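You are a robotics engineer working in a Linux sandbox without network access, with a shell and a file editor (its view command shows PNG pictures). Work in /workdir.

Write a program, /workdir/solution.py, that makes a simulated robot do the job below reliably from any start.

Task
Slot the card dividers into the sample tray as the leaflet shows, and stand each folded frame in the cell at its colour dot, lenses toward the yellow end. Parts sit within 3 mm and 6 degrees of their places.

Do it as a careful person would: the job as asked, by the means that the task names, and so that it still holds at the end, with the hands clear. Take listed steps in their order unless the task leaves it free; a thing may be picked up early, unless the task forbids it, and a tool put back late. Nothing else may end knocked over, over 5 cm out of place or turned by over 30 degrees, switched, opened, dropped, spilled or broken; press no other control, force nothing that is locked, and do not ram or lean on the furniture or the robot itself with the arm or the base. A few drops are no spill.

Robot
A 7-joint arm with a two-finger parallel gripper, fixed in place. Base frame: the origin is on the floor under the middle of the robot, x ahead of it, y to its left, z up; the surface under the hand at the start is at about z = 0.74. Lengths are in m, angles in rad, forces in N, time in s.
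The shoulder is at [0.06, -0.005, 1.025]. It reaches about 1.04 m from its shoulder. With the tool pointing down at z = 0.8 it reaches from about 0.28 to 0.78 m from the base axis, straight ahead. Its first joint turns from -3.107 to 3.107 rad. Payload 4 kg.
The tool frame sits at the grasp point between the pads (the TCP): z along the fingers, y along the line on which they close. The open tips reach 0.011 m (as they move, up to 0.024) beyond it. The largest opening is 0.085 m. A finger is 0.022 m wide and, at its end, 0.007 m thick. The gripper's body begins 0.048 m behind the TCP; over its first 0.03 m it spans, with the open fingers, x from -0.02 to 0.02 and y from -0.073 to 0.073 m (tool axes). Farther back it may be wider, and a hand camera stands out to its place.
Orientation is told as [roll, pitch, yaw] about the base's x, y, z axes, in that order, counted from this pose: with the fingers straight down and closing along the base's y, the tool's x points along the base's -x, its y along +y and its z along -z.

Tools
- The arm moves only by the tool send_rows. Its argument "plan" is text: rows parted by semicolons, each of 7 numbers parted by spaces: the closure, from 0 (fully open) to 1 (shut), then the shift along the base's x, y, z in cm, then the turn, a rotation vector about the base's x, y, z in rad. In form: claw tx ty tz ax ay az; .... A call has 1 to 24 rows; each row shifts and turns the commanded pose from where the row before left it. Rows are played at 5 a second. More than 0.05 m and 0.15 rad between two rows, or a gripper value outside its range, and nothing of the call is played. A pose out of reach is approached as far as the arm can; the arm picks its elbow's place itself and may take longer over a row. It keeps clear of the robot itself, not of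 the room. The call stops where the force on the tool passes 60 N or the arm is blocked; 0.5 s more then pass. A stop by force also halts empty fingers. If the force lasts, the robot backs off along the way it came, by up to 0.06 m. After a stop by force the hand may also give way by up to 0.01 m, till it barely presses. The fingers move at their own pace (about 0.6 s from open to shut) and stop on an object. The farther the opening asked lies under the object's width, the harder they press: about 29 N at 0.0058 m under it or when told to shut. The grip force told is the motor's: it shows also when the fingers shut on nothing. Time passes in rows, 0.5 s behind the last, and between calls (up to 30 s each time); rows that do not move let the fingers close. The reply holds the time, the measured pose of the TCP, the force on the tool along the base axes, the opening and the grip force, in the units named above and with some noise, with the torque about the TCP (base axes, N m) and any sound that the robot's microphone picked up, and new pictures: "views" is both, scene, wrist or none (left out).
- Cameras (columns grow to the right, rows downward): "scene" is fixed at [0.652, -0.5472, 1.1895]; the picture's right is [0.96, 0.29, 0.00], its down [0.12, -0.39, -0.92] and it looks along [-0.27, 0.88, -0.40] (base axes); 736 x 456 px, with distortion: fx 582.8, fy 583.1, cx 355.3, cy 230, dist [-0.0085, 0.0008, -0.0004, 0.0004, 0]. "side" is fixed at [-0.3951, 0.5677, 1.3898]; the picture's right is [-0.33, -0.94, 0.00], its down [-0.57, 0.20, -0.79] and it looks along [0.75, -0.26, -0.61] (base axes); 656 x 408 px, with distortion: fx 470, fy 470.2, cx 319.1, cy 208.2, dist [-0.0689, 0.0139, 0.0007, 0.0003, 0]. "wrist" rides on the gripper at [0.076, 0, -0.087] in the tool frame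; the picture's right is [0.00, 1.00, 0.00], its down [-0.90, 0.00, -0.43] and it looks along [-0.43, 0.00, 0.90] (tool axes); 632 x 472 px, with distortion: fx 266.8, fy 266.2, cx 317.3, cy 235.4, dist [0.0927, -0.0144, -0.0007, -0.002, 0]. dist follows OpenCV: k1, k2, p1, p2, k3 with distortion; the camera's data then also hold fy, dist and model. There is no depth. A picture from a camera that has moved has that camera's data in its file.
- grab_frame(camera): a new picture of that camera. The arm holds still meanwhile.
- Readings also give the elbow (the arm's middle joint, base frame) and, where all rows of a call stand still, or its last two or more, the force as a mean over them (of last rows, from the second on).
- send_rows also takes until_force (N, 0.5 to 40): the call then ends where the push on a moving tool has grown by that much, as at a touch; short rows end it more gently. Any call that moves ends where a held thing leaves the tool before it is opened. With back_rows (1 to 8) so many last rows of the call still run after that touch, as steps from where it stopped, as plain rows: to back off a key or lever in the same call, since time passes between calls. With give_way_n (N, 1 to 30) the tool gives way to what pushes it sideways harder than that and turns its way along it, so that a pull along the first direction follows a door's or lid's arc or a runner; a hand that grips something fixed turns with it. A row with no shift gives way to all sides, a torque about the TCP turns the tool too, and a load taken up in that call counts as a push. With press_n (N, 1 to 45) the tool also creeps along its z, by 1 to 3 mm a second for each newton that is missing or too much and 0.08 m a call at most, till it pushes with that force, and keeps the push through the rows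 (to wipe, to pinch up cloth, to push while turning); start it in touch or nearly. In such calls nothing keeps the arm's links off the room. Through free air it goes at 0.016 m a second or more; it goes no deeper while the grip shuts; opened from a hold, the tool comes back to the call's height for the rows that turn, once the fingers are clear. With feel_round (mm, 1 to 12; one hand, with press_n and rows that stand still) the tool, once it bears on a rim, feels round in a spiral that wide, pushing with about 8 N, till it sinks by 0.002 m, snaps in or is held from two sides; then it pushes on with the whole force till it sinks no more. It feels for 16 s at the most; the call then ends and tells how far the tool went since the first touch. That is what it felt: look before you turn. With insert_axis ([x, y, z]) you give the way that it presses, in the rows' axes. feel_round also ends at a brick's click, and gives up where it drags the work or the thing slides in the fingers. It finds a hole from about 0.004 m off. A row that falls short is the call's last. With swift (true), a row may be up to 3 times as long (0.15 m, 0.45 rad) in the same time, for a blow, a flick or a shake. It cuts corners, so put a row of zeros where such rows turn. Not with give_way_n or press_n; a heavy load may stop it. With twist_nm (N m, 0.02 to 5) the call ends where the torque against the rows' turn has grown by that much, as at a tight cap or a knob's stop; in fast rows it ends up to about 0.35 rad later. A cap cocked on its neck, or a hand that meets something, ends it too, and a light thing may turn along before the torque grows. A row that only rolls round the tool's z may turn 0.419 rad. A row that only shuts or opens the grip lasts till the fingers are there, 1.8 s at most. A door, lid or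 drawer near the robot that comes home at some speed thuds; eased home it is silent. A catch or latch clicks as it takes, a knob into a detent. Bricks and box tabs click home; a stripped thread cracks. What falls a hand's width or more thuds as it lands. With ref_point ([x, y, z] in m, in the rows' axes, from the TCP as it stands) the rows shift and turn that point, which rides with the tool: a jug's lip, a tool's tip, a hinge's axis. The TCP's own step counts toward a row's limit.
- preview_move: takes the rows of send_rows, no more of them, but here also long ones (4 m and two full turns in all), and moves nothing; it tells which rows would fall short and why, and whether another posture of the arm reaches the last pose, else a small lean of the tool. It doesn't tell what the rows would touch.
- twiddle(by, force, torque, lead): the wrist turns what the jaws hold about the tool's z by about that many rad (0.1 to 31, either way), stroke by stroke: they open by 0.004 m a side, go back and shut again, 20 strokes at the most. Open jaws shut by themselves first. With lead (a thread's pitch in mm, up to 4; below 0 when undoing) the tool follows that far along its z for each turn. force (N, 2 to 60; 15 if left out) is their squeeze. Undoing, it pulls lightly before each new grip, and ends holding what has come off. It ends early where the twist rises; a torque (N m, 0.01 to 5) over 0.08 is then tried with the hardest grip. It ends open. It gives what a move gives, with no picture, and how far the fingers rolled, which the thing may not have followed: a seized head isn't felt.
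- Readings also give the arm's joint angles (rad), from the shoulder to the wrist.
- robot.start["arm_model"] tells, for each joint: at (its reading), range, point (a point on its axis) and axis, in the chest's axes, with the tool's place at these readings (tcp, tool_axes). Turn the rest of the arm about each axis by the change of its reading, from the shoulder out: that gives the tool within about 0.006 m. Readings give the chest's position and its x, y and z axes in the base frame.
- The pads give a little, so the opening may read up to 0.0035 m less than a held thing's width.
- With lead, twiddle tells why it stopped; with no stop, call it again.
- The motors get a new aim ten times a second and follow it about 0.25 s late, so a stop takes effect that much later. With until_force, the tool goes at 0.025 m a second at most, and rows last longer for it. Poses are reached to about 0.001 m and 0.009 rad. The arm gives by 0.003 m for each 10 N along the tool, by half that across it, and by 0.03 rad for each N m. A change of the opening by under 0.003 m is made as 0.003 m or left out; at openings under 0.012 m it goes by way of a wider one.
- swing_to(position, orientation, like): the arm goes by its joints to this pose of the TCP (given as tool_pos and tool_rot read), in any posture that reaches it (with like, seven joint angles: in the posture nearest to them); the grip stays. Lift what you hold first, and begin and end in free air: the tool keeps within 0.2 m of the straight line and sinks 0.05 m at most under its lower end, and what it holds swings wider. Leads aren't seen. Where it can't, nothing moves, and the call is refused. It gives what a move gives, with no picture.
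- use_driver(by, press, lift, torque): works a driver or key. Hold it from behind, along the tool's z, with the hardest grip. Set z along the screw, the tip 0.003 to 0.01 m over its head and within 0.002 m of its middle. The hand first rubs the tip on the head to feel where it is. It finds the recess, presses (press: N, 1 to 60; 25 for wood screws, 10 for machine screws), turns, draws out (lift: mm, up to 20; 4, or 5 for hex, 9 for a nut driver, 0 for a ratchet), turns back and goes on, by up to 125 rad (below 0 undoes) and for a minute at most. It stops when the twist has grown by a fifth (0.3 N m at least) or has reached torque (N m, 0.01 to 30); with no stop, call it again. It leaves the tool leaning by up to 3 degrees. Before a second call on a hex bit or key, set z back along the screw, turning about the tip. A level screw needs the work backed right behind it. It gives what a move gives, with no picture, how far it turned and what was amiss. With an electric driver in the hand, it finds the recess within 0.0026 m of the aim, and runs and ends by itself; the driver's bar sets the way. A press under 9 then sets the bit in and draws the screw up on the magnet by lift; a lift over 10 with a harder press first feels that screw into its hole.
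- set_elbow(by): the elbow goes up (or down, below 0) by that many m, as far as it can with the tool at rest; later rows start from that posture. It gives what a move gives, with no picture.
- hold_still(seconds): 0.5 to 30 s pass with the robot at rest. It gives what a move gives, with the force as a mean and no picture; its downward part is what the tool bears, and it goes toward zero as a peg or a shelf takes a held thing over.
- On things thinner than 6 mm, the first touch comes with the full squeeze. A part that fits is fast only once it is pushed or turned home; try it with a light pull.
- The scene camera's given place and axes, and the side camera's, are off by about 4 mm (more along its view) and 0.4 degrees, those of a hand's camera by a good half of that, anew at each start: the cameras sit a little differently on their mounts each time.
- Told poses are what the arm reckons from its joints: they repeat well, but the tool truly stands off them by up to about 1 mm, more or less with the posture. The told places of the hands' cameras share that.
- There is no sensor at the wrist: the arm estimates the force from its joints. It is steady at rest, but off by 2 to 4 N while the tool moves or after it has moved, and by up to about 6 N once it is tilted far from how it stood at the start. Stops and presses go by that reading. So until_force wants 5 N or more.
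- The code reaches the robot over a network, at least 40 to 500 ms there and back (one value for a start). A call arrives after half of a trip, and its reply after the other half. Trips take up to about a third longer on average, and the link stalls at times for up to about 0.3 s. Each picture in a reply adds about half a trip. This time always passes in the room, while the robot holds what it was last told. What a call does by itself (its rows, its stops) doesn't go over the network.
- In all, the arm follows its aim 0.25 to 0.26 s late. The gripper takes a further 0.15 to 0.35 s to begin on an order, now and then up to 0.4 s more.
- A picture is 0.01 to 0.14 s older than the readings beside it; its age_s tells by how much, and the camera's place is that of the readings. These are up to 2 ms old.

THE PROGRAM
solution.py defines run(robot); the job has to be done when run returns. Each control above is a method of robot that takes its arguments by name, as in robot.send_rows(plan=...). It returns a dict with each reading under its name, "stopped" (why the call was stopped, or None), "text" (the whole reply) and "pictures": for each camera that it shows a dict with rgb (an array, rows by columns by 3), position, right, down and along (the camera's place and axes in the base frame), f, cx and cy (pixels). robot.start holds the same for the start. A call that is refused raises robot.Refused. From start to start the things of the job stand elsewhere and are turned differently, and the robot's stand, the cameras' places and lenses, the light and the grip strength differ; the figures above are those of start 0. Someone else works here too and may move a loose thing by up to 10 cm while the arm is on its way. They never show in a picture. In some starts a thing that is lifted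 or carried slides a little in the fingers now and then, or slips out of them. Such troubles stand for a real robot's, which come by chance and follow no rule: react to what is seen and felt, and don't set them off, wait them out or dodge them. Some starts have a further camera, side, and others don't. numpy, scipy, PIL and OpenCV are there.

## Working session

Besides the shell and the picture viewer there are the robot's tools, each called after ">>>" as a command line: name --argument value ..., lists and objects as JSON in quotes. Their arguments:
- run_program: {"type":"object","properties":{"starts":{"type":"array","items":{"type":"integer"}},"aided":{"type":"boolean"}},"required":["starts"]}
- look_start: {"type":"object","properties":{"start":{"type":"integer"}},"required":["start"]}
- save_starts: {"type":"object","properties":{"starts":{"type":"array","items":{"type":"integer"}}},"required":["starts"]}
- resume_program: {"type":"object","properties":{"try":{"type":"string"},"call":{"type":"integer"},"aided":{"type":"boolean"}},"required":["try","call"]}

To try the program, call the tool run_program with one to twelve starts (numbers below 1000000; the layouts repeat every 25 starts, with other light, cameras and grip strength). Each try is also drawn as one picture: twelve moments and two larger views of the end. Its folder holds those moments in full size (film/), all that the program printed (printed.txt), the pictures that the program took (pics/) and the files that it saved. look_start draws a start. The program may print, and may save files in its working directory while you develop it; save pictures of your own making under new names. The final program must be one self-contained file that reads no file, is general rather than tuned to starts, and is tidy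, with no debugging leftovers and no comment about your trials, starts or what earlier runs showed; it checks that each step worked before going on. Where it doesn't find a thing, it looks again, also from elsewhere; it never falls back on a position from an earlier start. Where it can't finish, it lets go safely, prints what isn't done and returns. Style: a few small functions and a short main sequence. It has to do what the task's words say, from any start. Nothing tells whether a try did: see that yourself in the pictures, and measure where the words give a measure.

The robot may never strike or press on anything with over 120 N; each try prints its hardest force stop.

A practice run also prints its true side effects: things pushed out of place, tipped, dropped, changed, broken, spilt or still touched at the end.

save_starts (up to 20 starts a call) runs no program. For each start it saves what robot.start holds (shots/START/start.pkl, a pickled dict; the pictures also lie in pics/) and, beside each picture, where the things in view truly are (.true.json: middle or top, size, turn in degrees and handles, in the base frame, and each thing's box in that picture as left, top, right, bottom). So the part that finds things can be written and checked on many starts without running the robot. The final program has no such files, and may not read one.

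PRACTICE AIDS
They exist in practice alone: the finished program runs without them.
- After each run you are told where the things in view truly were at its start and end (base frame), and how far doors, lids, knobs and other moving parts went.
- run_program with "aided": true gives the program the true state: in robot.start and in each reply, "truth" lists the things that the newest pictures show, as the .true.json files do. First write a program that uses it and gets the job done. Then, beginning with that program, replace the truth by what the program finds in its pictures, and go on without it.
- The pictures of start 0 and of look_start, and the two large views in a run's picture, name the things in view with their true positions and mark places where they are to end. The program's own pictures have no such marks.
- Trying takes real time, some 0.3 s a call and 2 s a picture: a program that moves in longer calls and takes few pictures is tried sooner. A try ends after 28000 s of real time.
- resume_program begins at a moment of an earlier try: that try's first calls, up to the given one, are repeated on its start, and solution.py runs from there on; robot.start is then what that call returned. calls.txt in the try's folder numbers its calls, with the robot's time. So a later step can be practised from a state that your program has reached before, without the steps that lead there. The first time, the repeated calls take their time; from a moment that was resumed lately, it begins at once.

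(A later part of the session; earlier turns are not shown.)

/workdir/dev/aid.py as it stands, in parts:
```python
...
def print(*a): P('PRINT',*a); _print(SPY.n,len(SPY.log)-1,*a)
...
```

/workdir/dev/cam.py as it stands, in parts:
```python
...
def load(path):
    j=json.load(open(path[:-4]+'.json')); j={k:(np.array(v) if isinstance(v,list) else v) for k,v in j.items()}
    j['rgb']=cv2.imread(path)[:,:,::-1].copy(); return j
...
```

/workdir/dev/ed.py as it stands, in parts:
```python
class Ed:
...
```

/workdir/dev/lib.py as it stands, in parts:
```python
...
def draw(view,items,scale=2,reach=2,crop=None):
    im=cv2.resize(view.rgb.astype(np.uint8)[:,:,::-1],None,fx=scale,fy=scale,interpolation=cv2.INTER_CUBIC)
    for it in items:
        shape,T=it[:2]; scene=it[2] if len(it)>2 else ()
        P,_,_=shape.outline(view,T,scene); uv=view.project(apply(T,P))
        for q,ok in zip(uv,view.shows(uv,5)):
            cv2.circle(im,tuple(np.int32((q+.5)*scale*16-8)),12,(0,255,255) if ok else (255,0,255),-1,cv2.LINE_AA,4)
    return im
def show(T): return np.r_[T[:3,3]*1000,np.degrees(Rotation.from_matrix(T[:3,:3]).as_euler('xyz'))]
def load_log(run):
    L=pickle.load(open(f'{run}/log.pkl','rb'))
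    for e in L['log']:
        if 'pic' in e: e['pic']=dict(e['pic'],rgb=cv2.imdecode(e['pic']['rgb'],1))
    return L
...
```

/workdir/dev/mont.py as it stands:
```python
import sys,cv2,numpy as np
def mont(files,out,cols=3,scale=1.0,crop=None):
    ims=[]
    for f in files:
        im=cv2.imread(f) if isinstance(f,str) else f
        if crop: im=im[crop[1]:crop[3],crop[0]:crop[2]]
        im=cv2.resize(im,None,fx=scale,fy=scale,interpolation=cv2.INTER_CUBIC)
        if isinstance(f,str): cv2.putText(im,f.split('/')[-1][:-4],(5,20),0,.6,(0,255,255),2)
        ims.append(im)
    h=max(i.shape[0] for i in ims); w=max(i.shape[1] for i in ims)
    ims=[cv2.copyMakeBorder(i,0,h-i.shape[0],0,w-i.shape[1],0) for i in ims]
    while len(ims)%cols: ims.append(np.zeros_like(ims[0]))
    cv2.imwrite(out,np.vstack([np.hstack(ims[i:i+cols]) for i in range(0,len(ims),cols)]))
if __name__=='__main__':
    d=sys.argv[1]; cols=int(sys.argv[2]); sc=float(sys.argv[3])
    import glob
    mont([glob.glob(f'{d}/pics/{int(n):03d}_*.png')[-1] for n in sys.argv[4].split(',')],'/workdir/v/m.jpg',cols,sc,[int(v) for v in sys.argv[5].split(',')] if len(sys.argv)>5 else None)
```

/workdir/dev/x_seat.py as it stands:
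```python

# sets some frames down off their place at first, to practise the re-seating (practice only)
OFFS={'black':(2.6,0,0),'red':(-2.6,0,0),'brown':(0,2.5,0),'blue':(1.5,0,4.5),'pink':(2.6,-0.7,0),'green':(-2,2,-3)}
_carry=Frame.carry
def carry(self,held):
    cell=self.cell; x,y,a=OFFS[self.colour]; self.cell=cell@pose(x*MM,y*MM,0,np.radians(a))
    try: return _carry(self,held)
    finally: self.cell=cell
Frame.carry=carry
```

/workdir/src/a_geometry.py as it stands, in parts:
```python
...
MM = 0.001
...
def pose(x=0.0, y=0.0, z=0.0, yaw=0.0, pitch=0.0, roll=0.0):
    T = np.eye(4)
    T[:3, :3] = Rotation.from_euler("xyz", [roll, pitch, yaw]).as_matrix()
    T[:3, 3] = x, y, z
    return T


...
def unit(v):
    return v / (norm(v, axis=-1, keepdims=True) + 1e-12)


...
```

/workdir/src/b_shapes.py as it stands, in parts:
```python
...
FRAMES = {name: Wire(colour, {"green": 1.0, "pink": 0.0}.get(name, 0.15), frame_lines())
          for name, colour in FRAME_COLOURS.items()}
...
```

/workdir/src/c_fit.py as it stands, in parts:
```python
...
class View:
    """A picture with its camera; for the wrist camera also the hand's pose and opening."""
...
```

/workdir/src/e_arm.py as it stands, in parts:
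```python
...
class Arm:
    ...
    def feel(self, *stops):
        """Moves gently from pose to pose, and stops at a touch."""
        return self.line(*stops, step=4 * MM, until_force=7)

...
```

```bash
cd /workdir && cat src/g_cards.py; grep -n "touch(" src/*.py; grep -h "TROUBLE" runs/04[2456]*/log.txt runs/048*/log.txt | sed 's/^[0-9]* [0-9]* //' | sort | uniq -c
```

```text
# ---------------------------------------------------------------- the dividers

IN_SLOT = np.array([3, 2, 0.3, 3, 2, 8]) * MM
IN_FINGERS = np.array([0.05, 2, 0.5, 5, 5, 10]) * MM
UNSEATED = np.array([2, 1, 10, 30, 60, 5]) * MM
# A card's way into its seat, leg by leg (mm): its shift along, the heights of the end under the camera and of the
# far end, and that one's shift aside. A long card's near end goes in and to the wall; the far end feels for its slot.
WAYS_IN = {SHORT_CARD: [[(0, 32, 32, 0)], [(0, 0.5, 0.5, 0)]],
           LONG_CARD: [[(2, 21, 31, 0)], [(2, 10, 20, 0)], [(-2, 10, 20, 0)],
                       [(-2, 10, 14.5 - k / 2, 2.5 * side) for k, side in enumerate((0, 1, 1, 0, -1, -1, 0))]
                       + [(-2, 8, 8, 0)]]}


class Divider:
    """A card that goes from its holder into one of the tray's seats (its ways round in the same slots)."""

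    def __init__(self, bench, name, card, holder, seats):
        self.bench, self.arm, self.name = bench, bench.arm, name
        self.card, self.half, self.holder, self.seats = card, card.half, holder, seats
        self.seat, self.held, self.stray = seats[0], None, None

    def grip(self, pitch=0.0, tips=11.5 * MM):
        """The hand in the card's frame, where the camera looks straight down on the card's end."""
        return pose(87 * MM - self.half, 0, tips + 11 * MM * np.sin(pitch), pitch=pitch) @ pose(z=TIP)

    def choose(self, places):
        """The easiest of the places to take the card at, with a grip that also suits a seat."""
        tray = self.bench.locate("tray")
        options = product(places, np.radians(range(0, 26, 2)), self.seats)
        T, pitch, self.seat = min(options, key=lambda o: effort(raised(o[0] @ self.grip(o[1]), 0.02))
                                  + effort(tray @ o[2] @ self.grip(o[1])) + 3 * o[1])
        return T, self.grip(pitch)

    def pinch(self, T, grip):
        """Takes the standing card by its faces."""
        self.arm.trim(leaned(T @ grip, TIP))
        self.arm.grip(1 * MM, 4 * MM)
        self.held = inv(self.arm.hand) @ T

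    def take(self):
        """Takes the next card from the holder."""
        bench, arm, left = self.bench, self.arm, self.bench.cards[self.holder]
        holder = bench.locate(self.holder)
        T, grip = self.choose([holder @ left[0][1] @ flip for flip in FLIPS])
        arm.open_to(20 * MM)
        bench.visit(self.holder, raised(inv(holder) @ T @ grip, 0.07))
        T = bench.poses[self.holder] @ inv(holder) @ T
        arm.trim(leaned(raised(T @ grip, 0.025)))
        found = fit([arm.look()], self.card, T, bench.scene(self.holder)[:1], IN_SLOT, (5, 3, 2))
        if found.share > 0.43:
            self.pinch(slid(T, found.pose), grip)
        else:
            self.stray = Stray(bench, self.card, T)
        left.pop(0)

    def recover(self):
        """Gets the fallen card back into the fingers, top edge up."""
        for _ in range(5):
            move = self.stray.next_move(self.stray.find())
            if isinstance(move, Push):
                self.stray.shift(move)
                continue
            T, pinch, by_foot = move
            self.held = self.stray.take(T, pinch)
            self.arm.lift(0.06)
            if not by_foot:
                return self.regrip()
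            self.turn_over()
        raise Trouble("the fallen card could not be picked up")

    def turn_over(self):
        """Lays a card that is held by its foot across the tray, where its top edge can be reached."""
        arm, tray = self.arm, self.bench.locate("tray")
        places = [tray @ pose(self.seat[0, 3] + 15 * MM, 0, 0.05, yaw, roll=-yaw / 2) for yaw in CROSSWISE]
        T = min(places, key=lambda T: effort(T @ inv(self.held)) + stretch(T @ inv(self.held)))
        arm.travel(T @ inv(self.held))
        arm.feel(raised(arm.aim, -0.033))
        arm.release()
        self.stray.near, self.held = T, None

    def regrip(self):
        """Stands the held card on the long holder, and moves the loosened fingers along it to the usual grip."""
        bench, arm = self.bench, self.arm
        holder = bench.locate("long holder")
        T, grip = self.choose([holder @ pose(z=HOLDER_TOP) @ flip for flip in FLIPS])
        bench.visit("long holder", raised(inv(holder) @ T @ inv(self.held), 0.05), (self.card, self.held))
        T = bench.poses["long holder"] @ inv(holder) @ T
        arm.trim(raised(T @ inv(self.held), 0.025))
        arm.feel(raised(arm.aim, -0.035))
        arm.open_to(13 * MM)
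        arm.line(T @ grip, step=0.01)
        self.pinch(T, grip)

    def in_hand(self, view, held, reaches):
        """Measures how the card sits in the fingers: by its sides, then by where its top edge ends."""
        T = fit([view], self.card, view.hand @ held, self.bench.scene("tray"), IN_FINGERS, reaches).pose
        along = np.arange(14, -14, -0.1) * MM
        top = np.array([[x - self.half, 0, CARD_HEIGHT] for x in along])
        colours = sample(view.rgb, view.project(apply(T, top))[None])[0]
        change = norm(colours[8:] - colours[:-8], axis=1)
        first = np.argmax(change > 25)
        return inv(view.hand) @ T @ pose(along[4 + first + change[first:first + 10].argmax()] if first else 0)

    def over_seat(self, stop):
        """The card's pose at a stop on its way in."""
        along, near, far, aside = np.array(stop) * MM
        end = pose(along - self.half, 0, near, aside / 2 / self.half, (near - far) / 2 / self.half)
        return self.bench.poses["tray"] @ self.seat @ end @ pose(self.half)

    def insert(self):
        """Lines the held card up with its seat, lowers it in and lets go."""
        bench, arm, card, seat, held, way = self.bench, self.arm, self.card, self.seat, self.held, WAYS_IN[self.card]
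        view = bench.visit("tray", pose(0, -0.7 * seat[1, 3]) @ seat @ pose(0.035, 0, 0.06) @ inv(held), (card, held))
        for reaches in ((14, 8, 4, 2), (3, 2)):
            held = self.in_hand(view, held, reaches)
            over = leaned(self.over_seat(way[0][0]) @ inv(held), -held[2, 3])
            if len(reaches) > 2:
                arm.line(over)
                view = arm.look()
                if not bench.measure("tray", view, [(card, view.hand @ held)]):
                    raise Trouble("the tray did not show where it was")
        arm.trim(over, np.array([0.35, 0.65, 1.2, 12, 6, 5]) * MM)
        for before, leg in zip(way, way[1:]):
            arm.feel(*[self.over_seat(stop) @ inv(self.over_seat(before[-1])) @ arm.aim for stop in leg])
        arm.open_to(13 * MM)
        arm.lift(0.05)

    def move(self):
        if self.held is not None:
            self.stray, self.held = Stray(self.bench, self.card, self.arm.held_at @ self.held), None
        if self.stray is None:
            self.take()
        if self.stray is not None:
            self.recover()
        self.arm.lift(0.05)
        self.insert()

    def is_home(self):
        """Looks at the seat from its side, for a card with both ends down."""
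        bench, seat = self.bench, self.seat
        view = bench.visit("tray", bench.easiest("tray", [seat @ pose(z=0.1, yaw=yaw) for yaw in CROSSWISE]))
        home = bench.poses["tray"] @ seat
        guesses = [pose(z=(a + b) / 2, pitch=(a - b) / 2 / self.half) for a in (0, 15 * MM) for b in (0, 15 * MM)]
        found = best(fit([view], self.card, home @ T, bench.scene("tray"), UNSEATED, (6, 4, 2)) for T in guesses)
        ends = apply(inv(home) @ found.pose, np.array([[-1, 0, 0], [1, 0, 0]]) * self.half)
        if found.share < 0.55 or found.count < 40 or abs(ends[:, 2]).max() > 3.5 * MM:
            return False
        bench.cards["tray"].append((self.card, seat))
        return True


def dividers(bench):
    """The long dividers go in first, and the short ones across them."""
    return [Divider(bench, f"long divider {n + 1}", LONG_CARD, "long holder", [pose(0, y, FLOOR, np.pi)])
            for n, y in enumerate((RAIL, -RAIL))] + [
            Divider(bench, f"short divider {n + 1}", SHORT_CARD, "short holder",
                    [pose((n - 2) * PITCH, 0, FLOOR, yaw) for yaw in CROSSWISE]) for n in range(5)]
src/e_arm.py:102:    def touch(self, T):
src/f_stray.py:98:        arm.touch(arm.aim @ inv(back))
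src/h_frames.py:48:        arm.touch(hand @ inv(over) @ arm.aim)
src/h_frames.py:76:        self.arm.touch(raised(self.arm.aim, -height - 1 * MM))
      1 PRINT TROUBLE carry/set_down/touch something was in the way
      1 PRINT TROUBLE get_ready/locate/survey the arm did not get there
      6 PRINT TROUBLE lift it slipped out of the fingers
      1 PRINT TROUBLE stage/set_down/touch something was in the way
      1 PRINT TROUBLE take/pinch/lift it slipped out of the fingers
```

```bash
cd /workdir/dev && python3 - <<'E'
from ed import Ed
with Ed('src/e_arm.py') as r:
    r("""        if not self.feel(pose(*4 * MM * unit((self.aim - T)[:3, 3])) @ T):
""","""        if not self.feel(pose(*4 * MM * unit((self.aim - T)[:3, 3])) @ T) and norm((T - self.hand)[:3, 3]) > 2 * MM:
""")
E
cd .. && python3 dev/build.py src/z_main.py dev/aid.py dev/x_seat.py
```

```text
(no output)
```

>>> run_program --starts '[235,239,241,244]' --aided true

```text
start 235: the program ran to its end; ended at 648 s after 444 calls; force stops 0; side effects: none; picture: runs/049_start235/film.png
truly, at the start (base frame, m): sample tray middle [0.556, -0.029, 0.75], turned -88.0 degrees; long card divider middle [0.345, -0.019, 0.758], turned -103.0 degrees; long card divider middle [0.382, -0.028, 0.758], turned -103.0 degrees; short card divider middle [0.638, 0.326, 0.758], turned -19.0 degrees; short card divider middle [0.627, 0.292, 0.758], turned -19.0 degrees; short card divider middle [0.615, 0.258, 0.758], turned -19.0 degrees; short card divider middle [0.603, 0.224, 0.758], turned -19.0 degrees; short card divider middle [0.592, 0.19, 0.758], turned -19.0 degrees; sample frame middle [0.655, -0.35, 0.761], turned 174.0 degrees; sample frame middle [0.378, -0.268, 0.761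], turned -151.0 degrees; sample frame middle [0.731, -0.471, 0.761], turned -119.0 degrees; sample frame middle [0.506, -0.495, 0.761], turned 76.0 degrees; sample frame middle [0.684, -0.272, 0.761], turned -164.0 degrees; sample frame middle [0.479, -0.37, 0.761], turned -163.0 degrees; steel test ball middle [0.365, 0.233, 0.752], turned -96.0 degrees; odds tin middle [0.365, 0.233, 0.749], turned -96.0 degrees
truly, at the end (base frame, m): sample tray middle [0.556, -0.03, 0.75], turned -88.0 degrees; long card divider middle [0.488, -0.035, 0.758], turned 92.0 degrees; long card divider middle [0.636, -0.031, 0.758], turned 92.0 degrees; short card divider middle [0.559, 0.066, 0.758], turned 2.0 degrees; short card divider middle [0.561, 0.017, 0.758], turned 2.0 degrees; short card divider middle [0.562, -0.033, 0.758], turned 2.0 degrees; short card divider middle [0.563, -0.083, 0.758], turned 2.0 degrees; short card divider middle [0.565, -0.132, 0.758], turned 2.0 degrees; sample frame middle [0.557, 0.099, 0.765], turned -178.0 degrees; sample frame middle [0.56, 0.049, 0.765], turned -176.0 degrees; sample frame middle [0.561, -0.001, 0.765], turned -177.0 degrees; sample frame middle [0.563, -0.05, 0.765], turned -177.0 degrees; sample frame middle [0.565, -0.099, 0.765], turned -177.0 degrees; sample frame middle [0.566, -0.151, 0.765], turned -176.0 degrees; left temple middle [0.568, -0.114, 0.77], turned to 8.0 degrees (shut 8.0, open 90.0); right temple middle [0.562, -0.156, 0.77], turned to 0.0 degrees (shut 0.0, open 90.0)
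truly, parts that move: right temple turns from 0 (shut) to 90 (open) degrees: 0 at the start, 0 to 0 on the way, 0 at the end; left temple turns from 8 (shut) to 90 (open) degrees: 8 at the start, 8 to 8 on the way, 8 at the end; right temple turns from 0 (shut) to 90 (open) degrees: 0 at the start, 0 to 0 on the way, 0 at the end; right temple turns from 0 (shut) to 90 (open) degrees: 0 at the start, 0 to 0 on the way, 0 at the end
248 56 STAGE brown frame
again ['red frame', 'brown frame', 'blue frame', 'pink frame', 'green frame'] dots True pics 85 calls 444 time 648.4

start 239: the program ran to its end; ended at 620 s after 425 calls; force stops 0; side effects: none; picture: runs/049_start239/film.png
truly, at the start (base frame, m): sample tray middle [0.393, 0.507, 0.75], turned -58.0 degrees; long card divider middle [0.211, 0.329, 0.758], turned -44.0 degrees; long card divider middle [0.237, 0.356, 0.758], turned -44.0 degrees; short card divider middle [0.092, 0.738, 0.758], turned 36.0 degrees; short card divider middle [0.114, 0.709, 0.758], turned 36.0 degrees; short card divider middle [0.135, 0.68, 0.758], turned 36.0 degrees; short card divider middle [0.156, 0.651, 0.758], turned 36.0 degrees; short card divider middle [0.177, 0.622, 0.758], turned 36.0 degrees; sample frame middle [0.623, 0.262, 0.761], turned -131.0 degrees; sample frame middle [0.431, 0.229, 0.761], turned -146.0 degrees; sample frame middle [0.79, 0.308, 0.761], turned 127.0 degrees; sample frame middle [0.595, 0.072, 0.761], turned 19.0 degrees; sample frame middle [0.629, 0.399, 0.761], turned -102.0 degrees; sample frame middle [0.513, 0.11, 0.761], turned -150.0 degrees; long divider holder middle [0.224, 0.343, 0.746], turned -44.0 degrees; right temple middle [0.431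, 0.222, 0.766], turned to 0.0 degrees (shut 0.0, open 90.0)
truly, at the end (base frame, m): sample tray middle [0.393, 0.507, 0.75], turned -58.0 degrees; long card divider middle [0.463, 0.546, 0.758], turned 122.0 degrees; long card divider middle [0.337, 0.468, 0.758], turned 122.0 degrees; short card divider middle [0.348, 0.592, 0.758], turned 32.0 degrees; short card divider middle [0.374, 0.549, 0.758], turned 32.0 degrees; short card divider middle [0.4, 0.507, 0.758], turned 32.0 degrees; short card divider middle [0.426, 0.465, 0.758], turned 32.0 degrees; short card divider middle [0.452, 0.423, 0.758], turned 32.0 degrees; sample frame middle [0.33, 0.618, 0.765], turned -148.0 degrees; sample frame middle [0.358, 0.577, 0.765], turned -146.0 degrees; sample frame middle [0.383, 0.535, 0.765], turned -147.0 degrees; sample frame middle [0.411, 0.492, 0.765], turned -146.0 degrees; sample frame middle [0.436, 0.45, 0.765], turned -147.0 degrees; sample frame middle [0.461, 0.408, 0.765], turned -147.0 degrees; left temple middle [0.472, 0.397, 0.77], turned to 8.0 degrees (shut 8.0, open 90.0); right temple middle [0.46, 0.401, 0.77], turned to 0.0 degrees (shut 0.0, open 90.0)
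truly, parts that move: right temple turns from 0 (shut) to 90 (open) degrees: 0 at the start, 0 to 0 on the way, 0 at the end; left temple turns from 8 (shut) to 90 (open) degrees: 8 at the start, 8 to 8 on the way, 8 at the end
233 56 STAGE brown frame
again ['red frame', 'brown frame', 'blue frame', 'pink frame', 'green frame'] dots True pics 85 calls 425 time 620.4

start 241: the program ran to its end; ended at 749 s after 468 calls; force stops 0; side effects: none; picture: runs/049_start241/film.png
truly, at the start (base frame, m): sample tray middle [0.437, 0.39, 0.75], turned -54.0 degrees; long card divider middle [0.32, 0.241, 0.758], turned -45.0 degrees; long card divider middle [0.347, 0.268, 0.758], turned -45.0 degrees; short card divider middle [0.137, 0.626, 0.758], turned 72.0 degrees; short card divider middle [0.171, 0.615, 0.758], turned 72.0 degrees; short card divider middle [0.205, 0.604, 0.758], turned 72.0 degrees; short card divider middle [0.24, 0.593, 0.758], turned 72.0 degrees; short card divider middle [0.274, 0.582, 0.758], turned 72.0 degrees; sample frame middle [0.69, 0.159, 0.761], turned -146.0 degrees; sample frame middle [0.5, 0.151, 0.761], turned -128.0 degrees; sample frame middle [0.753, 0.042, 0.761], turned 177.0 degrees; sample frame middle [0.659, -0.046, 0.761], turned 99.0 degrees; sample frame middle [0.662, 0.305, 0.761], turned -155.0 degrees; sample frame middle [0.563, 0.028, 0.761], turned 76.0 degrees; right temple middle [0.502, 0.145, 0.766], turned to 0.0 degrees (shut 0.0, open 90.0); left temple middle [0.514, 0.144, 0.766], turned to 8.0 degrees (shut 8.0, open 90.0)
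truly, at the end (base frame, m): sample tray middle [0.438, 0.39, 0.75], turned -54.0 degrees; long card divider middle [0.384, 0.347, 0.758], turned -54.0 degrees; long card divider middle [0.505, 0.435, 0.758], turned -54.0 degrees; short card divider middle [0.386, 0.471, 0.758], turned 36.0 degrees; short card divider middle [0.416, 0.431, 0.758], turned 36.0 degrees; short card divider middle [0.444, 0.391, 0.758], turned 36.0 degrees; short card divider middle [0.474, 0.351, 0.758], turned 36.0 degrees; short card divider middle [0.503, 0.311, 0.758], turned 36.0 degrees; sample frame middle [0.367, 0.498, 0.765], turned -142.0 degrees; sample frame middle [0.398, 0.458, 0.765], turned -142.0 degrees; sample frame middle [0.426, 0.418, 0.765], turned -142.0 degrees; sample frame middle [0.455, 0.377, 0.765], turned -142.0 degrees; sample frame middle [0.484, 0.339, 0.765], turned -142.0 degrees; sample frame middle [0.514, 0.297, 0.765], turned -142.0 degrees; left temple middle [0.496, 0.329, 0.77], turned to 8.0 degrees (shut 8.0, open 90.0); right temple middle [0.485, 0.332, 0.77], turned to 0.2 degrees (shut 0.0, open 90.0)
truly, parts that move: right temple turns from 0 (shut) to 90 (open) degrees: 0 at the start, 0 to 0.2 on the way, 0.2 at the end; left temple turns from 8 (shut) to 90 (open) degrees: 8 at the start, 8 to 8 on the way, 8 at the end; right temple turns from 0 (shut) to 90 (open) degrees: 0 at the start, 0 to 0 on the way, 0 at the end; right temple turns from 0 (shut) to 90 (open) degrees: 0 at the start, 0 to 0 on the way, 0 at the end
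again ['black frame', 'red frame', 'brown frame', 'blue frame', 'pink frame', 'green frame', 'black frame', 'red frame', 'pink frame'] dots True pics 86 calls 468 time 749.2

start 244: the program ran to its end; ended at 1022 s after 584 calls; force stops 0; side effects: none; picture: runs/049_start244/film.png
truly, at the start (base frame, m): sample tray middle [0.587, 0.464, 0.75], turned -54.0 degrees; long card divider middle [0.433, 0.307, 0.758], turned -38.0 degrees; long card divider middle [0.457, 0.336, 0.758], turned -38.0 degrees; short card divider middle [0.255, 0.672, 0.758], turned 43.0 degrees; short card divider middle [0.28, 0.646, 0.758], turned 43.0 degrees; short card divider middle [0.305, 0.619, 0.758], turned 43.0 degrees; short card divider middle [0.329, 0.593, 0.758], turned 43.0 degrees; short card divider middle [0.354, 0.567, 0.758], turned 43.0 degrees; sample frame middle [0.744, 0.314, 0.761], turned -122.0 degrees; sample frame middle [0.629, 0.189, 0.761], turned 46.0 degrees; sample frame middle [0.892, 0.14, 0.761], turned -24.0 degrees; sample frame middle [0.746, -0.007, 0.761], turned -35.0 degrees; sample frame middle [0.779, 0.247, 0.761], turned 36.0 degrees; sample frame middle [0.68, 0.127, 0.761], turned 67.0 degrees; long divider holder middle [0.445, 0.322, 0.746], turned -38.0 degrees; left temple middle [0.616, 0.197, 0.766], turned to 8.0 degrees (shut 8.0, open 90.0)
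truly, at the end (base frame, m): sample tray middle [0.587, 0.464, 0.75], turned -54.0 degrees; long card divider middle [0.654, 0.509, 0.758], turned -54.0 degrees; long card divider middle [0.534, 0.422, 0.758], turned -54.0 degrees; short card divider middle [0.536, 0.545, 0.758], turned 36.0 degrees; short card divider middle [0.565, 0.505, 0.758], turned 36.0 degrees; short card divider middle [0.594, 0.465, 0.758], turned 36.0 degrees; short card divider middle [0.623, 0.425, 0.758], turned 36.0 degrees; short card divider middle [0.652, 0.385, 0.758], turned 36.0 degrees; sample frame middle [0.516, 0.573, 0.765], turned -143.0 degrees; sample frame middle [0.547, 0.531, 0.765], turned -143.0 degrees; sample frame middle [0.883, 0.17, 0.761], turned 6.0 degrees; sample frame middle [0.605, 0.451, 0.765], turned -142.0 degrees; sample frame middle [0.634, 0.411, 0.765], turned -143.0 degrees; sample frame middle [0.662, 0.37, 0.765], turned -142.0 degrees; right temple middle [0.605, 0.444, 0.77], turned to 0.0 degrees (shut 0.0, open 90.0); left temple middle [0.617, 0.441, 0.77], turned to 8.0 degrees (shut 8.0, open 90.0)
truly, parts that move: left temple turns from 8 (shut) to 90 (open) degrees: 8 at the start, 8 to 8 on the way, 8 at the end; right temple turns from 0 (shut) to 90 (open) degrees: 0 at the start, 0 to 1.1 on the way, 0 at the end; right temple turns from 0 (shut) to 90 (open) degrees: 0 at the start, 0 to 0 on the way, 0 at the end; right temple turns from 0 (shut) to 90 (open) degrees: 0 at the start, 0 to 0 on the way, 0 at the end; right temple turns from 0 (shut) to 90 (open) degrees: 0 at the start, 0 to 0 on the way, 0 at the end; right temple turns from 0 (shut) to 90 (open) degrees: 0 at the start, 0 to 0 on the way, 0 at the end
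136 33 TROUBLE lift it slipped out of the fingers
146 37 FOUND 0.97 473 [-296 -143   20   -1    0  -83]  [ 0.75  0.2  -1.83] yaw -0.3 tilt 1/0
146 37 TAKE x 0 roll 0 d 12[ 1.19  0.67  0.79 -0.44  0.   -0.02]
173 42 HOME short divider 3 True
265 62 STAGE brown frame
270 63 TROUBLE stage/set_down/touch something was in the way
310 70 STAGE pink frame
409 83 STAGE brown frame
415 84 TROUBLE stage/set_down/touch something was in the way
458 87 TROUBLE pinch/touch something was in the way
473 90 STAGE brown frame
479 91 TROUBLE stage/set_down/touch something was in the way
514 95 STAGE brown frame
521 96 TROUBLE stage/set_down/touch something was in the way
542 99 STAGE brown frame
548 100 TROUBLE stage/set_down/touch something was in the way
568 103 STAGE brown frame
574 104 TROUBLE stage/set_down/touch something was in the way
584 105 Not done: brown frame: something was in the way.
again ['short divider 3', 'black frame', 'red frame', 'brown frame', 'blue frame', 'pink frame', 'green frame', 'brown frame', 'green frame', 'brown frame', 'brown frame', 'brown frame'] dots True pics 106 calls 584 time 1021.5
```

```bash
cd /workdir && awk '($1>=254 && $1<=280) || ($1>=400 && $1<=420) || ($1>=464 && $1<=482)' runs/049_start244/log.txt | cut -c1-220; python3 - <<'E'
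import pickle,numpy as np
L=pickle.load(open('/workdir/runs/049_start244/log.pkl','rb'))
for n,tag,r in L['moves']:
    if 256<=n<=276 or 409<=n<=416: print(n,tag,r['tool_pos'],r['tool_rot'],r['contact_force'],r['grip_width'],r['joint angles'])
E
```

```text
256 61 take brown 0.92 0.71 284 d [-0.39 -1.44 -0.16 -0.04 -0.   -0.44] true 1.4 0.2 0.2 yaw -0.2 tilt 0
261 61 take/pinch/touch/feel z 49.1 F [-0.3, 1.9, -0.3] w 33.2 None 
262 61 take/pinch/touch z 46.0 F [0.7, 0.6, -0.3] w 33.2 None 
263 61 take/pinch/grip/open_to z 45.5 F [-0.2, 1.3, -1.5] w 24.5 None 
265 62 take/in_hand brown 0.84 0.33 308 d [-1.64  6.6   3.62 11.98 -3.79  5.31] true 0.4 -5.6 -4.6 yaw -0.5 tilt 14
265 62 PRINT STAGE brown frame
268 63 stage/in_hand brown 0.82 0.33 272 d [ 0.05 -0.67  0.89 -0.44 -4.05 -1.5 ] true 2.3 0.8 -8.3 yaw 0.1 tilt 4
270 63 stage/set_down/touch/feel z 64.8 F [0.3, 0.3, 0.6] w 24.0 stopped in row 8: the force on the tool changed by as much as was asked; the commanded pose now lies on the ro 
270 63 PRINT TROUBLE stage/set_down/touch something was in the way
273 63 back_off/feel z 47.2 F [0.4, 1.1, -1.5] w 24.0 None 
279 64 is_home/is_home/visit tray 1.00 1.00 261 d [-0.19 -0.37  0.61 -0.05  0.15  0.  ] true 0.0 0.5 -0.6 yaw 0.1 tilt 0
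279 64 is_home/is_home/visit tray 1.00 1.00 261 d [-0.18 -0.37  0.62 -0.05  0.15  0.  ] true 0.0 0.5 -0.6 yaw 0.1 tilt 0
279 64 is_home/is_home brown 0.14 0.67 53 d [ 10.13 -17.03   0.68   0.11  -0.18   4.01] true -15.5 -31.0 -0.6 yaw -3.9 tilt 0
279 64 HOME brown frame False
279 64 MOVE blue frame
401 82 take brown 0.92 0.69 282 d [ 1.02  8.08  0.43 -0.11  0.12  3.75] true 0.6 -1.2 -0.4 yaw 0.0 tilt 0
405 82 take/pinch/touch/feel z 48.8 F [-0.4, 1.5, -0.5] w 33.7 None 
406 82 take/pinch/touch z 44.7 F [-0.5, 0.2, -1.6] w 33.7 None 
407 82 take/pinch/grip/open_to z 45.7 F [0.7, 0.7, -0.5] w 24.0 None 
409 83 take/in_hand brown 0.83 0.17 307 d [-2.97  6.03  3.23  9.63 -3.21  6.37] true 0.8 -4.8 -3.8 yaw -0.1 tilt 11
409 83 PRINT STAGE brown frame
412 84 stage/in_hand brown 0.84 0.33 278 d [-0.72 -0.64  2.34 -0.38 -4.51 -1.7 ] true 1.9 0.1 -7.9 yaw 0.3 tilt 3
415 84 stage/set_down/touch/feel z 65.4 F [0.4, -0.2, 0.9] w 24.0 stopped in row 8: the force on the tool changed by as much as was asked; the commanded pose now lies on the ro 
415 84 PRINT TROUBLE stage/set_down/touch something was in the way
418 84 back_off/feel z 45.9 F [0.0, 0.0, -0.5] w 24.0 None 
469 89 take/pinch/touch/feel z 49.2 F [0.0, 2.0, -0.1] w 33.7 None 
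470 89 take/pinch/touch z 45.7 F [-1.1, 0.9, -1.5] w 33.7 None 
471 89 take/pinch/grip/open_to z 45.3 F [-0.1, 1.8, -1.5] w 24.0 None 
473 90 take/in_hand brown 0.76 0.67 247 d [-2.54  4.95  5.15  9.43 -7.79  4.4 ] true 2.7 -4.4 -4.7 yaw -0.3 tilt 10
473 90 PRINT STAGE brown frame
476 91 stage/in_hand brown 0.76 0.17 309 d [-4.62 -1.13 -0.56 -1.99  4.11  0.52] true 5.0 1.1 -15.7 yaw -0.2 tilt 11
479 91 stage/set_down/touch/feel z 63.5 F [-0.3, 0.4, 1.6] w 23.1 stopped in row 8: the force on the tool changed by as much as was asked; the commanded pose now lies on the ro 
479 91 PRINT TROUBLE stage/set_down/touch something was in the way
482 91 back_off/feel z 46.0 F [0.6, 0.5, 2.2] w 23.1 None 
257 take/pinch/open_to [0.84, 0.1092, 0.824] [-0.215, 0.335, 2.662] [0.5, 3.2, -0.8] 0.0332 [0.3, 1.112, 0.454, 0.845, -0.504, 0.869, -0.353]
258 take/pinch/travel [0.8734, 0.143, 0.8126] [-0.224, 0.333, 2.651] [0.9, 1.4, -0.7] 0.0332 [0.291, 1.251, 0.48, 0.546, -0.494, 1.002, -0.485]
259 take/pinch/trim [0.8734, 0.1431, 0.8128] [-0.224, 0.333, 2.651] [1.0, 1.0, -1.5] 0.0332 [0.291, 1.251, 0.48, 0.546, -0.494, 1.004, -0.485]
260 take/pinch/trim [0.8749, 0.1432, 0.8129] [-0.213, 0.342, 2.655] [-0.1, 1.6, -3.0] 0.0332 [0.295, 1.257, 0.489, 0.536, -0.487, 1.005, -0.494]
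261 take/pinch/touch/feel [0.8855, 0.1442, 0.7891] [-0.213, 0.342, 2.655] [-0.3, 1.9, -0.3] 0.0332 [0.274, 1.332, 0.49, 0.433, -0.485, 1.026, -0.522]
262 take/pinch/touch [0.8868, 0.1446, 0.786] [-0.213, 0.342, 2.655] [0.7, 0.6, -0.3] 0.0332 [0.272, 1.34, 0.49, 0.417, -0.485, 1.03, -0.525]
263 take/pinch/grip/open_to [0.8866, 0.1445, 0.7855] [-0.213, 0.342, 2.655] [-0.2, 1.3, -1.5] 0.0245 [0.272, 1.34, 0.489, 0.419, -0.485, 1.028, -0.525]
264 take/pinch/lift [0.887, 0.1457, 0.8461] [-0.238, 0.361, 2.646] [-0.8, 1.0, -3.4] 0.024 [0.276, 1.25, 0.483, 0.445, -0.473, 1.065, -0.522]
266 stage/travel [0.2618, 0.5868, 0.8594] [0.005, -0.007, -1.906] [-0.6, 0.8, -2.1] 0.024 [1.309, 0.902, 0.159, 1.051, -0.129, 1.203, 0.072]
267 stage/travel [0.2755, 0.6255, 0.8397] [0.019, 0.297, -1.906] [-0.4, 0.8, -0.7] 0.024 [1.326, 0.827, 0.145, 1.335, -0.134, 0.691, 0.082]
269 stage/set_down/trim [0.2762, 0.6281, 0.8268] [0.019, 0.227, -1.882] [-0.5, 0.0, -1.7] 0.024 [1.312, 0.885, 0.136, 1.236, -0.127, 0.801, 0.099]
270 stage/set_down/touch/feel [0.276, 0.6284, 0.8048] [0.019, 0.231, -1.882] [0.3, 0.3, 0.6] 0.024 [1.311, 0.913, 0.131, 1.255, -0.129, 0.75, 0.099]
271 back_off/travel [0.7789, 0.1261, 0.8592] [-0.126, 0.185, 2.648] [0.7, 1.1, -1.7] 0.024 [0.342, 1.04, 0.476, 0.833, -0.447, 1.121, -0.459]
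272 back_off/travel [0.8881, 0.144, 0.8362] [-0.234, 0.356, 2.649] [2.0, 0.2, -1.2] 0.024 [0.267, 1.269, 0.469, 0.428, -0.463, 1.065, -0.522]
273 back_off/feel [0.8877, 0.1436, 0.7872] [-0.224, 0.337, 2.653] [0.4, 1.1, -1.5] 0.024 [0.26, 1.339, 0.457, 0.414, -0.464, 1.026, -0.524]
274 back_off/release/open_to [0.8878, 0.1439, 0.7872] [-0.225, 0.337, 2.653] [0.5, 1.2, -1.1] 0.0287 [0.26, 1.339, 0.457, 0.415, -0.464, 1.026, -0.524]
275 back_off/release [0.87, 0.1435, 0.8287] [-0.227, 0.338, 2.653] [0.7, 2.7, -3.7] 0.0287 [0.302, 1.218, 0.492, 0.581, -0.506, 1.002, -0.473]
276 back_off/lift [0.8698, 0.1426, 0.8608] [-0.223, 0.339, 2.653] [0.0, 1.8, -3.4] 0.0287 [0.293, 1.192, 0.499, 0.529, -0.492, 1.077, -0.49]
410 stage/travel [0.2648, 0.5851, 0.8581] [0.002, -0.009, -1.93] [-0.2, 0.9, -1.9] 0.024 [1.3, 0.906, 0.155, 1.051, -0.129, 1.204, 0.056]
411 stage/travel [0.2781, 0.6256, 0.8395] [-0.005, 0.351, -1.927] [-1.2, -1.2, -1.6] 0.024 [1.3, 0.803, 0.119, 1.405, -0.154, 0.592, 0.096]
413 stage/set_down/trim [0.2787, 0.6294, 0.8248] [0.002, 0.274, -1.897] [-0.3, 0.5, -1.9] 0.024 [1.295, 0.867, 0.117, 1.295, -0.14, 0.714, 0.106]
414 stage/set_down/trim [0.2779, 0.6294, 0.8261] [0.002, 0.272, -1.899] [-0.5, 0.9, -2.8] 0.024 [1.297, 0.866, 0.119, 1.292, -0.14, 0.719, 0.103]
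415 stage/set_down/touch/feel [0.2776, 0.6295, 0.8054] [0.002, 0.272, -1.897] [0.4, -0.2, 0.9] 0.024 [1.293, 0.894, 0.112, 1.309, -0.14, 0.674, 0.106]
416 back_off/travel [0.7801, 0.1317, 0.8598] [-0.103, 0.208, 2.721] [-1.1, 1.0, -2.0] 0.0236 [0.356, 1.038, 0.469, 0.834, -0.422, 1.108, -0.41]
```

```bash
cd /workdir/dev && cat ../src/c_fit.py | sed -n 1,200p && cat > t_stage.py <<'E'
from lib import *
L=load_log('/workdir/runs/'+sys.argv[1]); ims=[]
for k in map(int,sys.argv[2:]):
    e=L['log'][k]; v=View(e['pic'],L['mount'],e['width'])
    f=[f for f in e['fits'] if f[0] in FRAMES][-1]
    t=min((t for t in e['truth'] if t['name']=='sample frame'),key=lambda t:norm(t['centre']-f[2][:3,3]))
    print(k,e['tag'],'guess in hand',show(inv(v.hand)@f[1]),'fit in hand',show(inv(v.hand)@f[2]),'fit',show(f[2]),t)
    ims.append(draw(v,[(FRAMES[f[0]],f[2])])[250:900,180:1100])
cv2.imwrite('/workdir/v/m.jpg',np.vstack([np.hstack(ims[a:a+2]) for a in range(0,len(ims),2)]))
E
python3 t_stage.py 049_start244 62 63 90 91
```

```text
# ---------------------------------------------------------------- pictures and model fitting

class View:
    """A picture with its camera; for the wrist camera also the hand's pose and opening."""

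    def __init__(self, picture, mount=None, opening=None):
        self.lens = {k: picture[k] for k in ("f", "cx", "cy")}
        self.lens.update(fy=picture.get("fy", picture["f"]), dist=picture.get("dist", np.zeros(5)))
        self.focal, self.opening = picture["f"], opening
        self.rgb = cv2.GaussianBlur(picture["rgb"].astype(np.float32), (0, 0), 0.7)
        self.camera = np.eye(4)
        axes = np.array([picture["right"], picture["down"], picture["along"]]).T
        self.camera[:3, :3], self.camera[:3, 3] = Rotation.from_matrix(axes).as_matrix(), picture["position"]
        if mount is not None:
            self.hand = self.camera @ inv(MOUNT)
            self.camera = self.hand @ mount

    @property
    def eye(self):
        return self.camera[:3, 3]

    def pixels(self, points):
        """Where points, given in the camera's frame, show in the picture."""
        depth = np.maximum(points[..., 2], MM)
        x, y = points[..., 0] / depth, points[..., 1] / depth
        k1, k2, p1, p2, k3 = self.lens["dist"]
        r = x * x + y * y
        gain = 1 + r * (k1 + r * (k2 + r * k3))
        u = self.focal * (x * gain + 2 * p1 * x * y + p2 * (r + 2 * x * x)) + self.lens["cx"]
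        v = self.lens["fy"] * (y * gain + p1 * (r + 2 * y * y) + 2 * p2 * x * y) + self.lens["cy"]
        return np.where((r < 2.6)[..., None], np.stack([u, v], -1), -1000.0)

    def project(self, points):
        return self.pixels(apply(inv(self.camera), points))

    def shows(self, uv, margin=3):
        """Which pixels lie inside the picture and clear of the gripper."""
        height, width = self.rgb.shape[:2]
        inside = ((uv > margin) & (uv < np.array([width, height]) - 1 - margin)).all(-1)
        if self.opening is None:
            return inside
        low, high, _ = pads(self.opening).boxes[0]
        corners = np.array([[low[0], 0, low[2]], [low[0], high[1], low[2]], [high[0], low[1], low[2]]])
        (middle, top), (outer, _), (inner, _) = self.project(apply(self.hand, corners))
        aside, down = abs(uv[..., 0] - middle), uv[..., 1] - top + margin
        between = (aside < inner - middle - margin + 0.15 * np.maximum(down - 45, 0)) & (down < 158)
        return inside & (between | (down < 0.42 * np.maximum(0, aside - (outer - middle) - 10)))


def sample(image, uv):
    uv = uv.astype(np.float32)
    return cv2.remap(image, uv[..., 0], uv[..., 1], cv2.INTER_LINEAR, borderMode=cv2.BORDER_REPLICATE)


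def cast(view, rays, scene):
    """How far each ray from the camera goes in a scene of (shape, pose), and the colour it meets."""
    depth, colour = np.full(len(rays), np.inf), np.tile(np.array(BENCH, float), (len(rays), 1))
    for shape, T in scene:
        origin, slope = apply(inv(T), view.eye), 1 / (rays @ T[:3, :3] + 1e-12)
        for low, high, paint in shape.boxes:
            a, b = (low - origin) * slope, (high - origin) * slope
            near = np.minimum(a, b)
            entry = near.max(1)
            hit = (entry < np.maximum(a, b).min(1)) & (entry > 0) & (entry < depth)
            depth[hit] = entry[hit]
            colour[hit] = np.array(PAINT[paint])[(abs(T[2, near[hit].argmax(1)]) < 0.7).astype(int)]
    return depth, colour


Edges = namedtuple("Edges", "points pixels normals found crosswise")


def find_edges(view, shape, T, scene, reach):
    """Looks for each of the shape's edge points within reach pixels, straight across its edge."""
    points, across, step = shape.outline(view, T, scene)
    world = apply(T, points)
    uv = view.project(world)
    keep = view.shows(uv, 5)
    points, across, step, world, uv = points[keep], across[keep], step[keep], world[keep], uv[keep]
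    crosswise = abs(across @ T[:3, 0]) > abs(across @ T[:3, 1])
    if not keep.any():
        return Edges(points, uv, uv, crosswise, crosswise)
    tangent = unit(view.project(world + 1e-4 * unit(np.cross(across, world - view.eye))) - uv)
    normal = tangent[:, ::-1] * [1, -1]
    normal *= np.sign(((view.project(world + 1e-4 * across) - uv) * normal).sum(1, keepdims=True))
    offsets = np.arange(-reach - 1.25, reach + 1.3, 0.25)
    line = uv[:, None] + offsets[:, None] * normal[:, None]
    profile = sum(sample(view.rgb, line + k * tangent[:, None]) for k in (-1, 0, 1)) / 3
    profile = contrast(profile, step[:, None], shape.lightness)
    slope, offsets = profile[:, 6:] - profile[:, :-6], offsets[3:-3]
    peaks = (slope[:, 2:-2] >= slope[:, 1:-3]) & (slope[:, 2:-2] > slope[:, 3:-1]) & (slope[:, 2:-2] > 0.06)
    merit = peaks * np.minimum(slope[:, 2:-2], 0.4) / (1 + (offsets[2:-2] / reach) ** 2)
    rows, top = np.arange(len(uv)), merit.argmax(1) + 2
    before, at, after = (slope[rows, top + k] for k in (-2, 0, 2))
    offset = offsets[top] + np.clip(0.25 * (before - after) / np.minimum(before - 2 * at + after, -1e-6), -0.5, 0.5)
    return Edges(points, uv + offset[:, None] * normal, normal, peaks.any(1), crosswise)


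def misfit(view, in_camera, edges):
    return ((view.pixels(apply(in_camera, edges.points)) - edges.pixels) * edges.normals).sum(1) * edges.found


def settle(residuals, x, spread, scale):
    """Robust least squares on the residuals (px), with x held near zero within its spread."""
    for _ in range(3):
        r = residuals(x)
        J = np.stack([(residuals(x + 1e-6 * e) - r) / 1e-6 for e in np.eye(len(x))], 1)
        weighted = J.T / (1 + (r / scale) ** 2)
        x = x - np.linalg.solve(weighted @ J + np.diag(spread ** -2.0), weighted @ r + x / spread ** 2)
    return x


Fit = namedtuple("Fit", "pose share ends count")
ON_BENCH = np.array([20, 20, 0.5, 2, 2, 200]) * MM     # how far a guess may be off, in its own axes
LYING = np.array([20, 1, 20, 10, 200, 10]) * MM
DROPPED = np.array([40, 40, 10, 1200, 120, 300]) * MM
FAR_FLUNG = np.array([110, 110, 10, 1200, 120, 900]) * MM
TUMBLED = np.array([5, 5, 5, 200, 50, 50]) * MM
LYING_ANYWHERE = np.array([55, 1, 55, 10, 2000, 10]) * MM


def leeway(T):
    return ON_BENCH if upright(T) else LYING


def fit(views, shape, T, scene=(), spread=ON_BENCH, reaches=(12, 8, 5, 3, 2)):
    """Refines a pose; tells the share of expected edge points that are there, also of those across its x."""
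    def residuals(d):
        return np.concatenate([misfit(view, inv(view.camera) @ T @ step_pose(d), edges) for view, edges in seen])

    x = np.zeros(6)
    for reach in reaches:
        seen = [(view, find_edges(view, shape, T @ step_pose(x), scene, reach)) for view in views]
        x = settle(residuals, x, spread, reach / 4)
    there = np.concatenate([edges.found for _, edges in seen]) & (abs(residuals(x)) < 1)
    ends = there[np.concatenate([edges.crosswise for _, edges in seen])]
    return Fit(T @ step_pose(x), there.sum() / max(len(there), 1), (ends.sum() + 1) / (len(ends) + 1), there.sum())


def best(fits):
    return max(fits, key=lambda found: found.share)


def calibrate(views, tray):
    """The camera's true mount and the tray's pose, from pictures of the tray taken with the hand turned."""
    x, spread = np.zeros(12), np.array([3, 3, 3, 5, 5, 5, 10, 10, 1, 3, 3, 100]) * MM
    for reach in (10, 6, 4, 2, 2):
        for view in views:
            view.camera = view.hand @ MOUNT @ step_pose(x[:6])
        seen = [(view, find_edges(view, TRAY, tray @ step_pose(x[6:]), (), reach)) for view in views]
        x = settle(lambda d: np.concatenate(
            [misfit(view, inv(view.hand @ MOUNT @ step_pose(d[:6])) @ tray @ step_pose(d[6:]), edges)
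             for view, edges in seen]), x, spread, reach / 4)
    return MOUNT @ step_pose(x[:6]), tray @ step_pose(x[6:])


def hue_space(rgb):
    """Lightness and two colour ratios, in which the paints lie about evenly apart."""
    r, g, b = np.moveaxis(np.log(np.asarray(rgb, np.float32) + 12), -1, 0)
    return np.stack([0.2 * (r + g + b), r - g, 0.8 * (b - g)], -1)


def ridges(view, colour, scale):
    """Where thin lines of a colour show, from blurred to sharp; scale is in pixels to the metre."""
    around = cv2.medianBlur(np.uint8(view.rgb), 2 * int(20 * MM * scale) + 1)
    seen, step = (hue_space(rgb) - hue_space(around) for rgb in (view.rgb, colour))
    along = (seen * step).sum(2) / ((step * step).sum(2) + 0.05)
    like = np.float32(np.clip(2 * along, 0, 1) * np.exp(-5 * norm(seen - along[..., None] * step, axis=2) ** 2))
    return [cv2.GaussianBlur(like, (0, 0), blur) - cv2.GaussianBlur(like, (0, 0), 3 * blur)
            for blur in np.array([2, 1.3, 0.8]) * MM * scale]


def likely_poses(maps, points, weights, T, spread, count):
    """Poses round T at which weighted points meet high values in the views' maps, each the best of many lots."""
    lots = np.random.default_rng(0)
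    for _ in range(8):
        steps = np.zeros((1, 6))
        for stage, size in enumerate((1, 0.3, 0.12)):
            steps, score = lots.choice(steps, count) + size * spread * lots.normal(size=(count, 6)), 0
            moved = apply(T, points @ Rotation.from_euler("xyz", steps[:, 3:]).inv().as_matrix() + steps[:, None, :3])
            for view, blurred in maps.items():
                uv = view.project(moved)
                shown = view.shows(uv)
                score += (sample(blurred[stage], uv) * shown * weights).sum(1) / (shown.sum(1) + 15)
            steps = steps[np.argsort(-score)[:15]]
        yield T @ pose(*steps[0, :3], *steps[0, :2:-1])


def fit_frame(view, frame, T, scene, spread, count=1000):
    """Fits a frame; as its tubes look much alike, it is sought all round a pose unless it fits well there."""
    near = fit([view], frame, T, scene, spread)
    if near.share > 0.8:
        return near
    maps = {view: ridges(view, frame.colour, view.focal / norm(T[:3, 3] - view.eye))}
    guesses = likely_poses(maps, apply(inv(MIDDLE), frame.points[::3]), 1, T @ MIDDLE, spread, count)
    far = best(fit([view], frame, guess @ inv(MIDDLE), scene, spread, (8, 5, 3, 2)) for guess in guesses)
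    return far if far.share > near.share + 0.03 else near


62 take guess in hand [ 10.08  11.16 -43.33 -11.5   20.   179.95] fit in hand [  10.85    3.97  -40.67    2.65   17.24 -173.82] fit [893.51 147.48 803.69  13.16  -5.17 -18.64] {'name': 'sample frame', 'centre': [0.893, 0.143, 0.822], 'size': [0.137, 0.013, 0.043], 'yaw': -18.0, 'tilt': 14, 'foot_top_z': [0.798, 0.847]}
63 stage guess in hand [  10.85    3.97  -40.67    2.65   17.24 -173.82] fit in hand [  10.48    4.64  -39.87    1.7    13.25 -175.54] fit [280.96 625.1  798.19  -0.65  -3.71  74.94] {'name': 'sample frame', 'centre': [0.281, 0.628, 0.817], 'size': [0.137, 0.013, 0.043], 'yaw': 75.0, 'tilt': 4, 'foot_top_z': [0.79, 0.843]}
90 take guess in hand [ 12.8    9.81 -42.78  -9.22  23.76 179.66] fit in hand [  13.35    4.1   -37.83    2.51   16.66 -174.54] fit [892.34 159.16 805.91   9.49  -7.86 -10.99] {'name': 'sample frame', 'centre': [0.895, 0.155, 0.823], 'size': [0.137, 0.013, 0.043], 'yaw': -10.0, 'tilt': 10, 'foot_top_z': [0.801, 0.846]}
91 stage guess in hand [  13.35    4.1   -37.83    2.51   16.66 -174.54] fit in hand [  17.82    5.63  -37.09    0.75   20.74 -173.79] fit [280.75 621.17 797.01  -1.62   4.19  77.12] {'name': 'sample frame', 'centre': [0.281, 0.625, 0.815], 'size': [0.137, 0.013, 0.043], 'yaw': 77.0, 'tilt': 11, 'foot_top_z': [0.781, 0.849]}
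```

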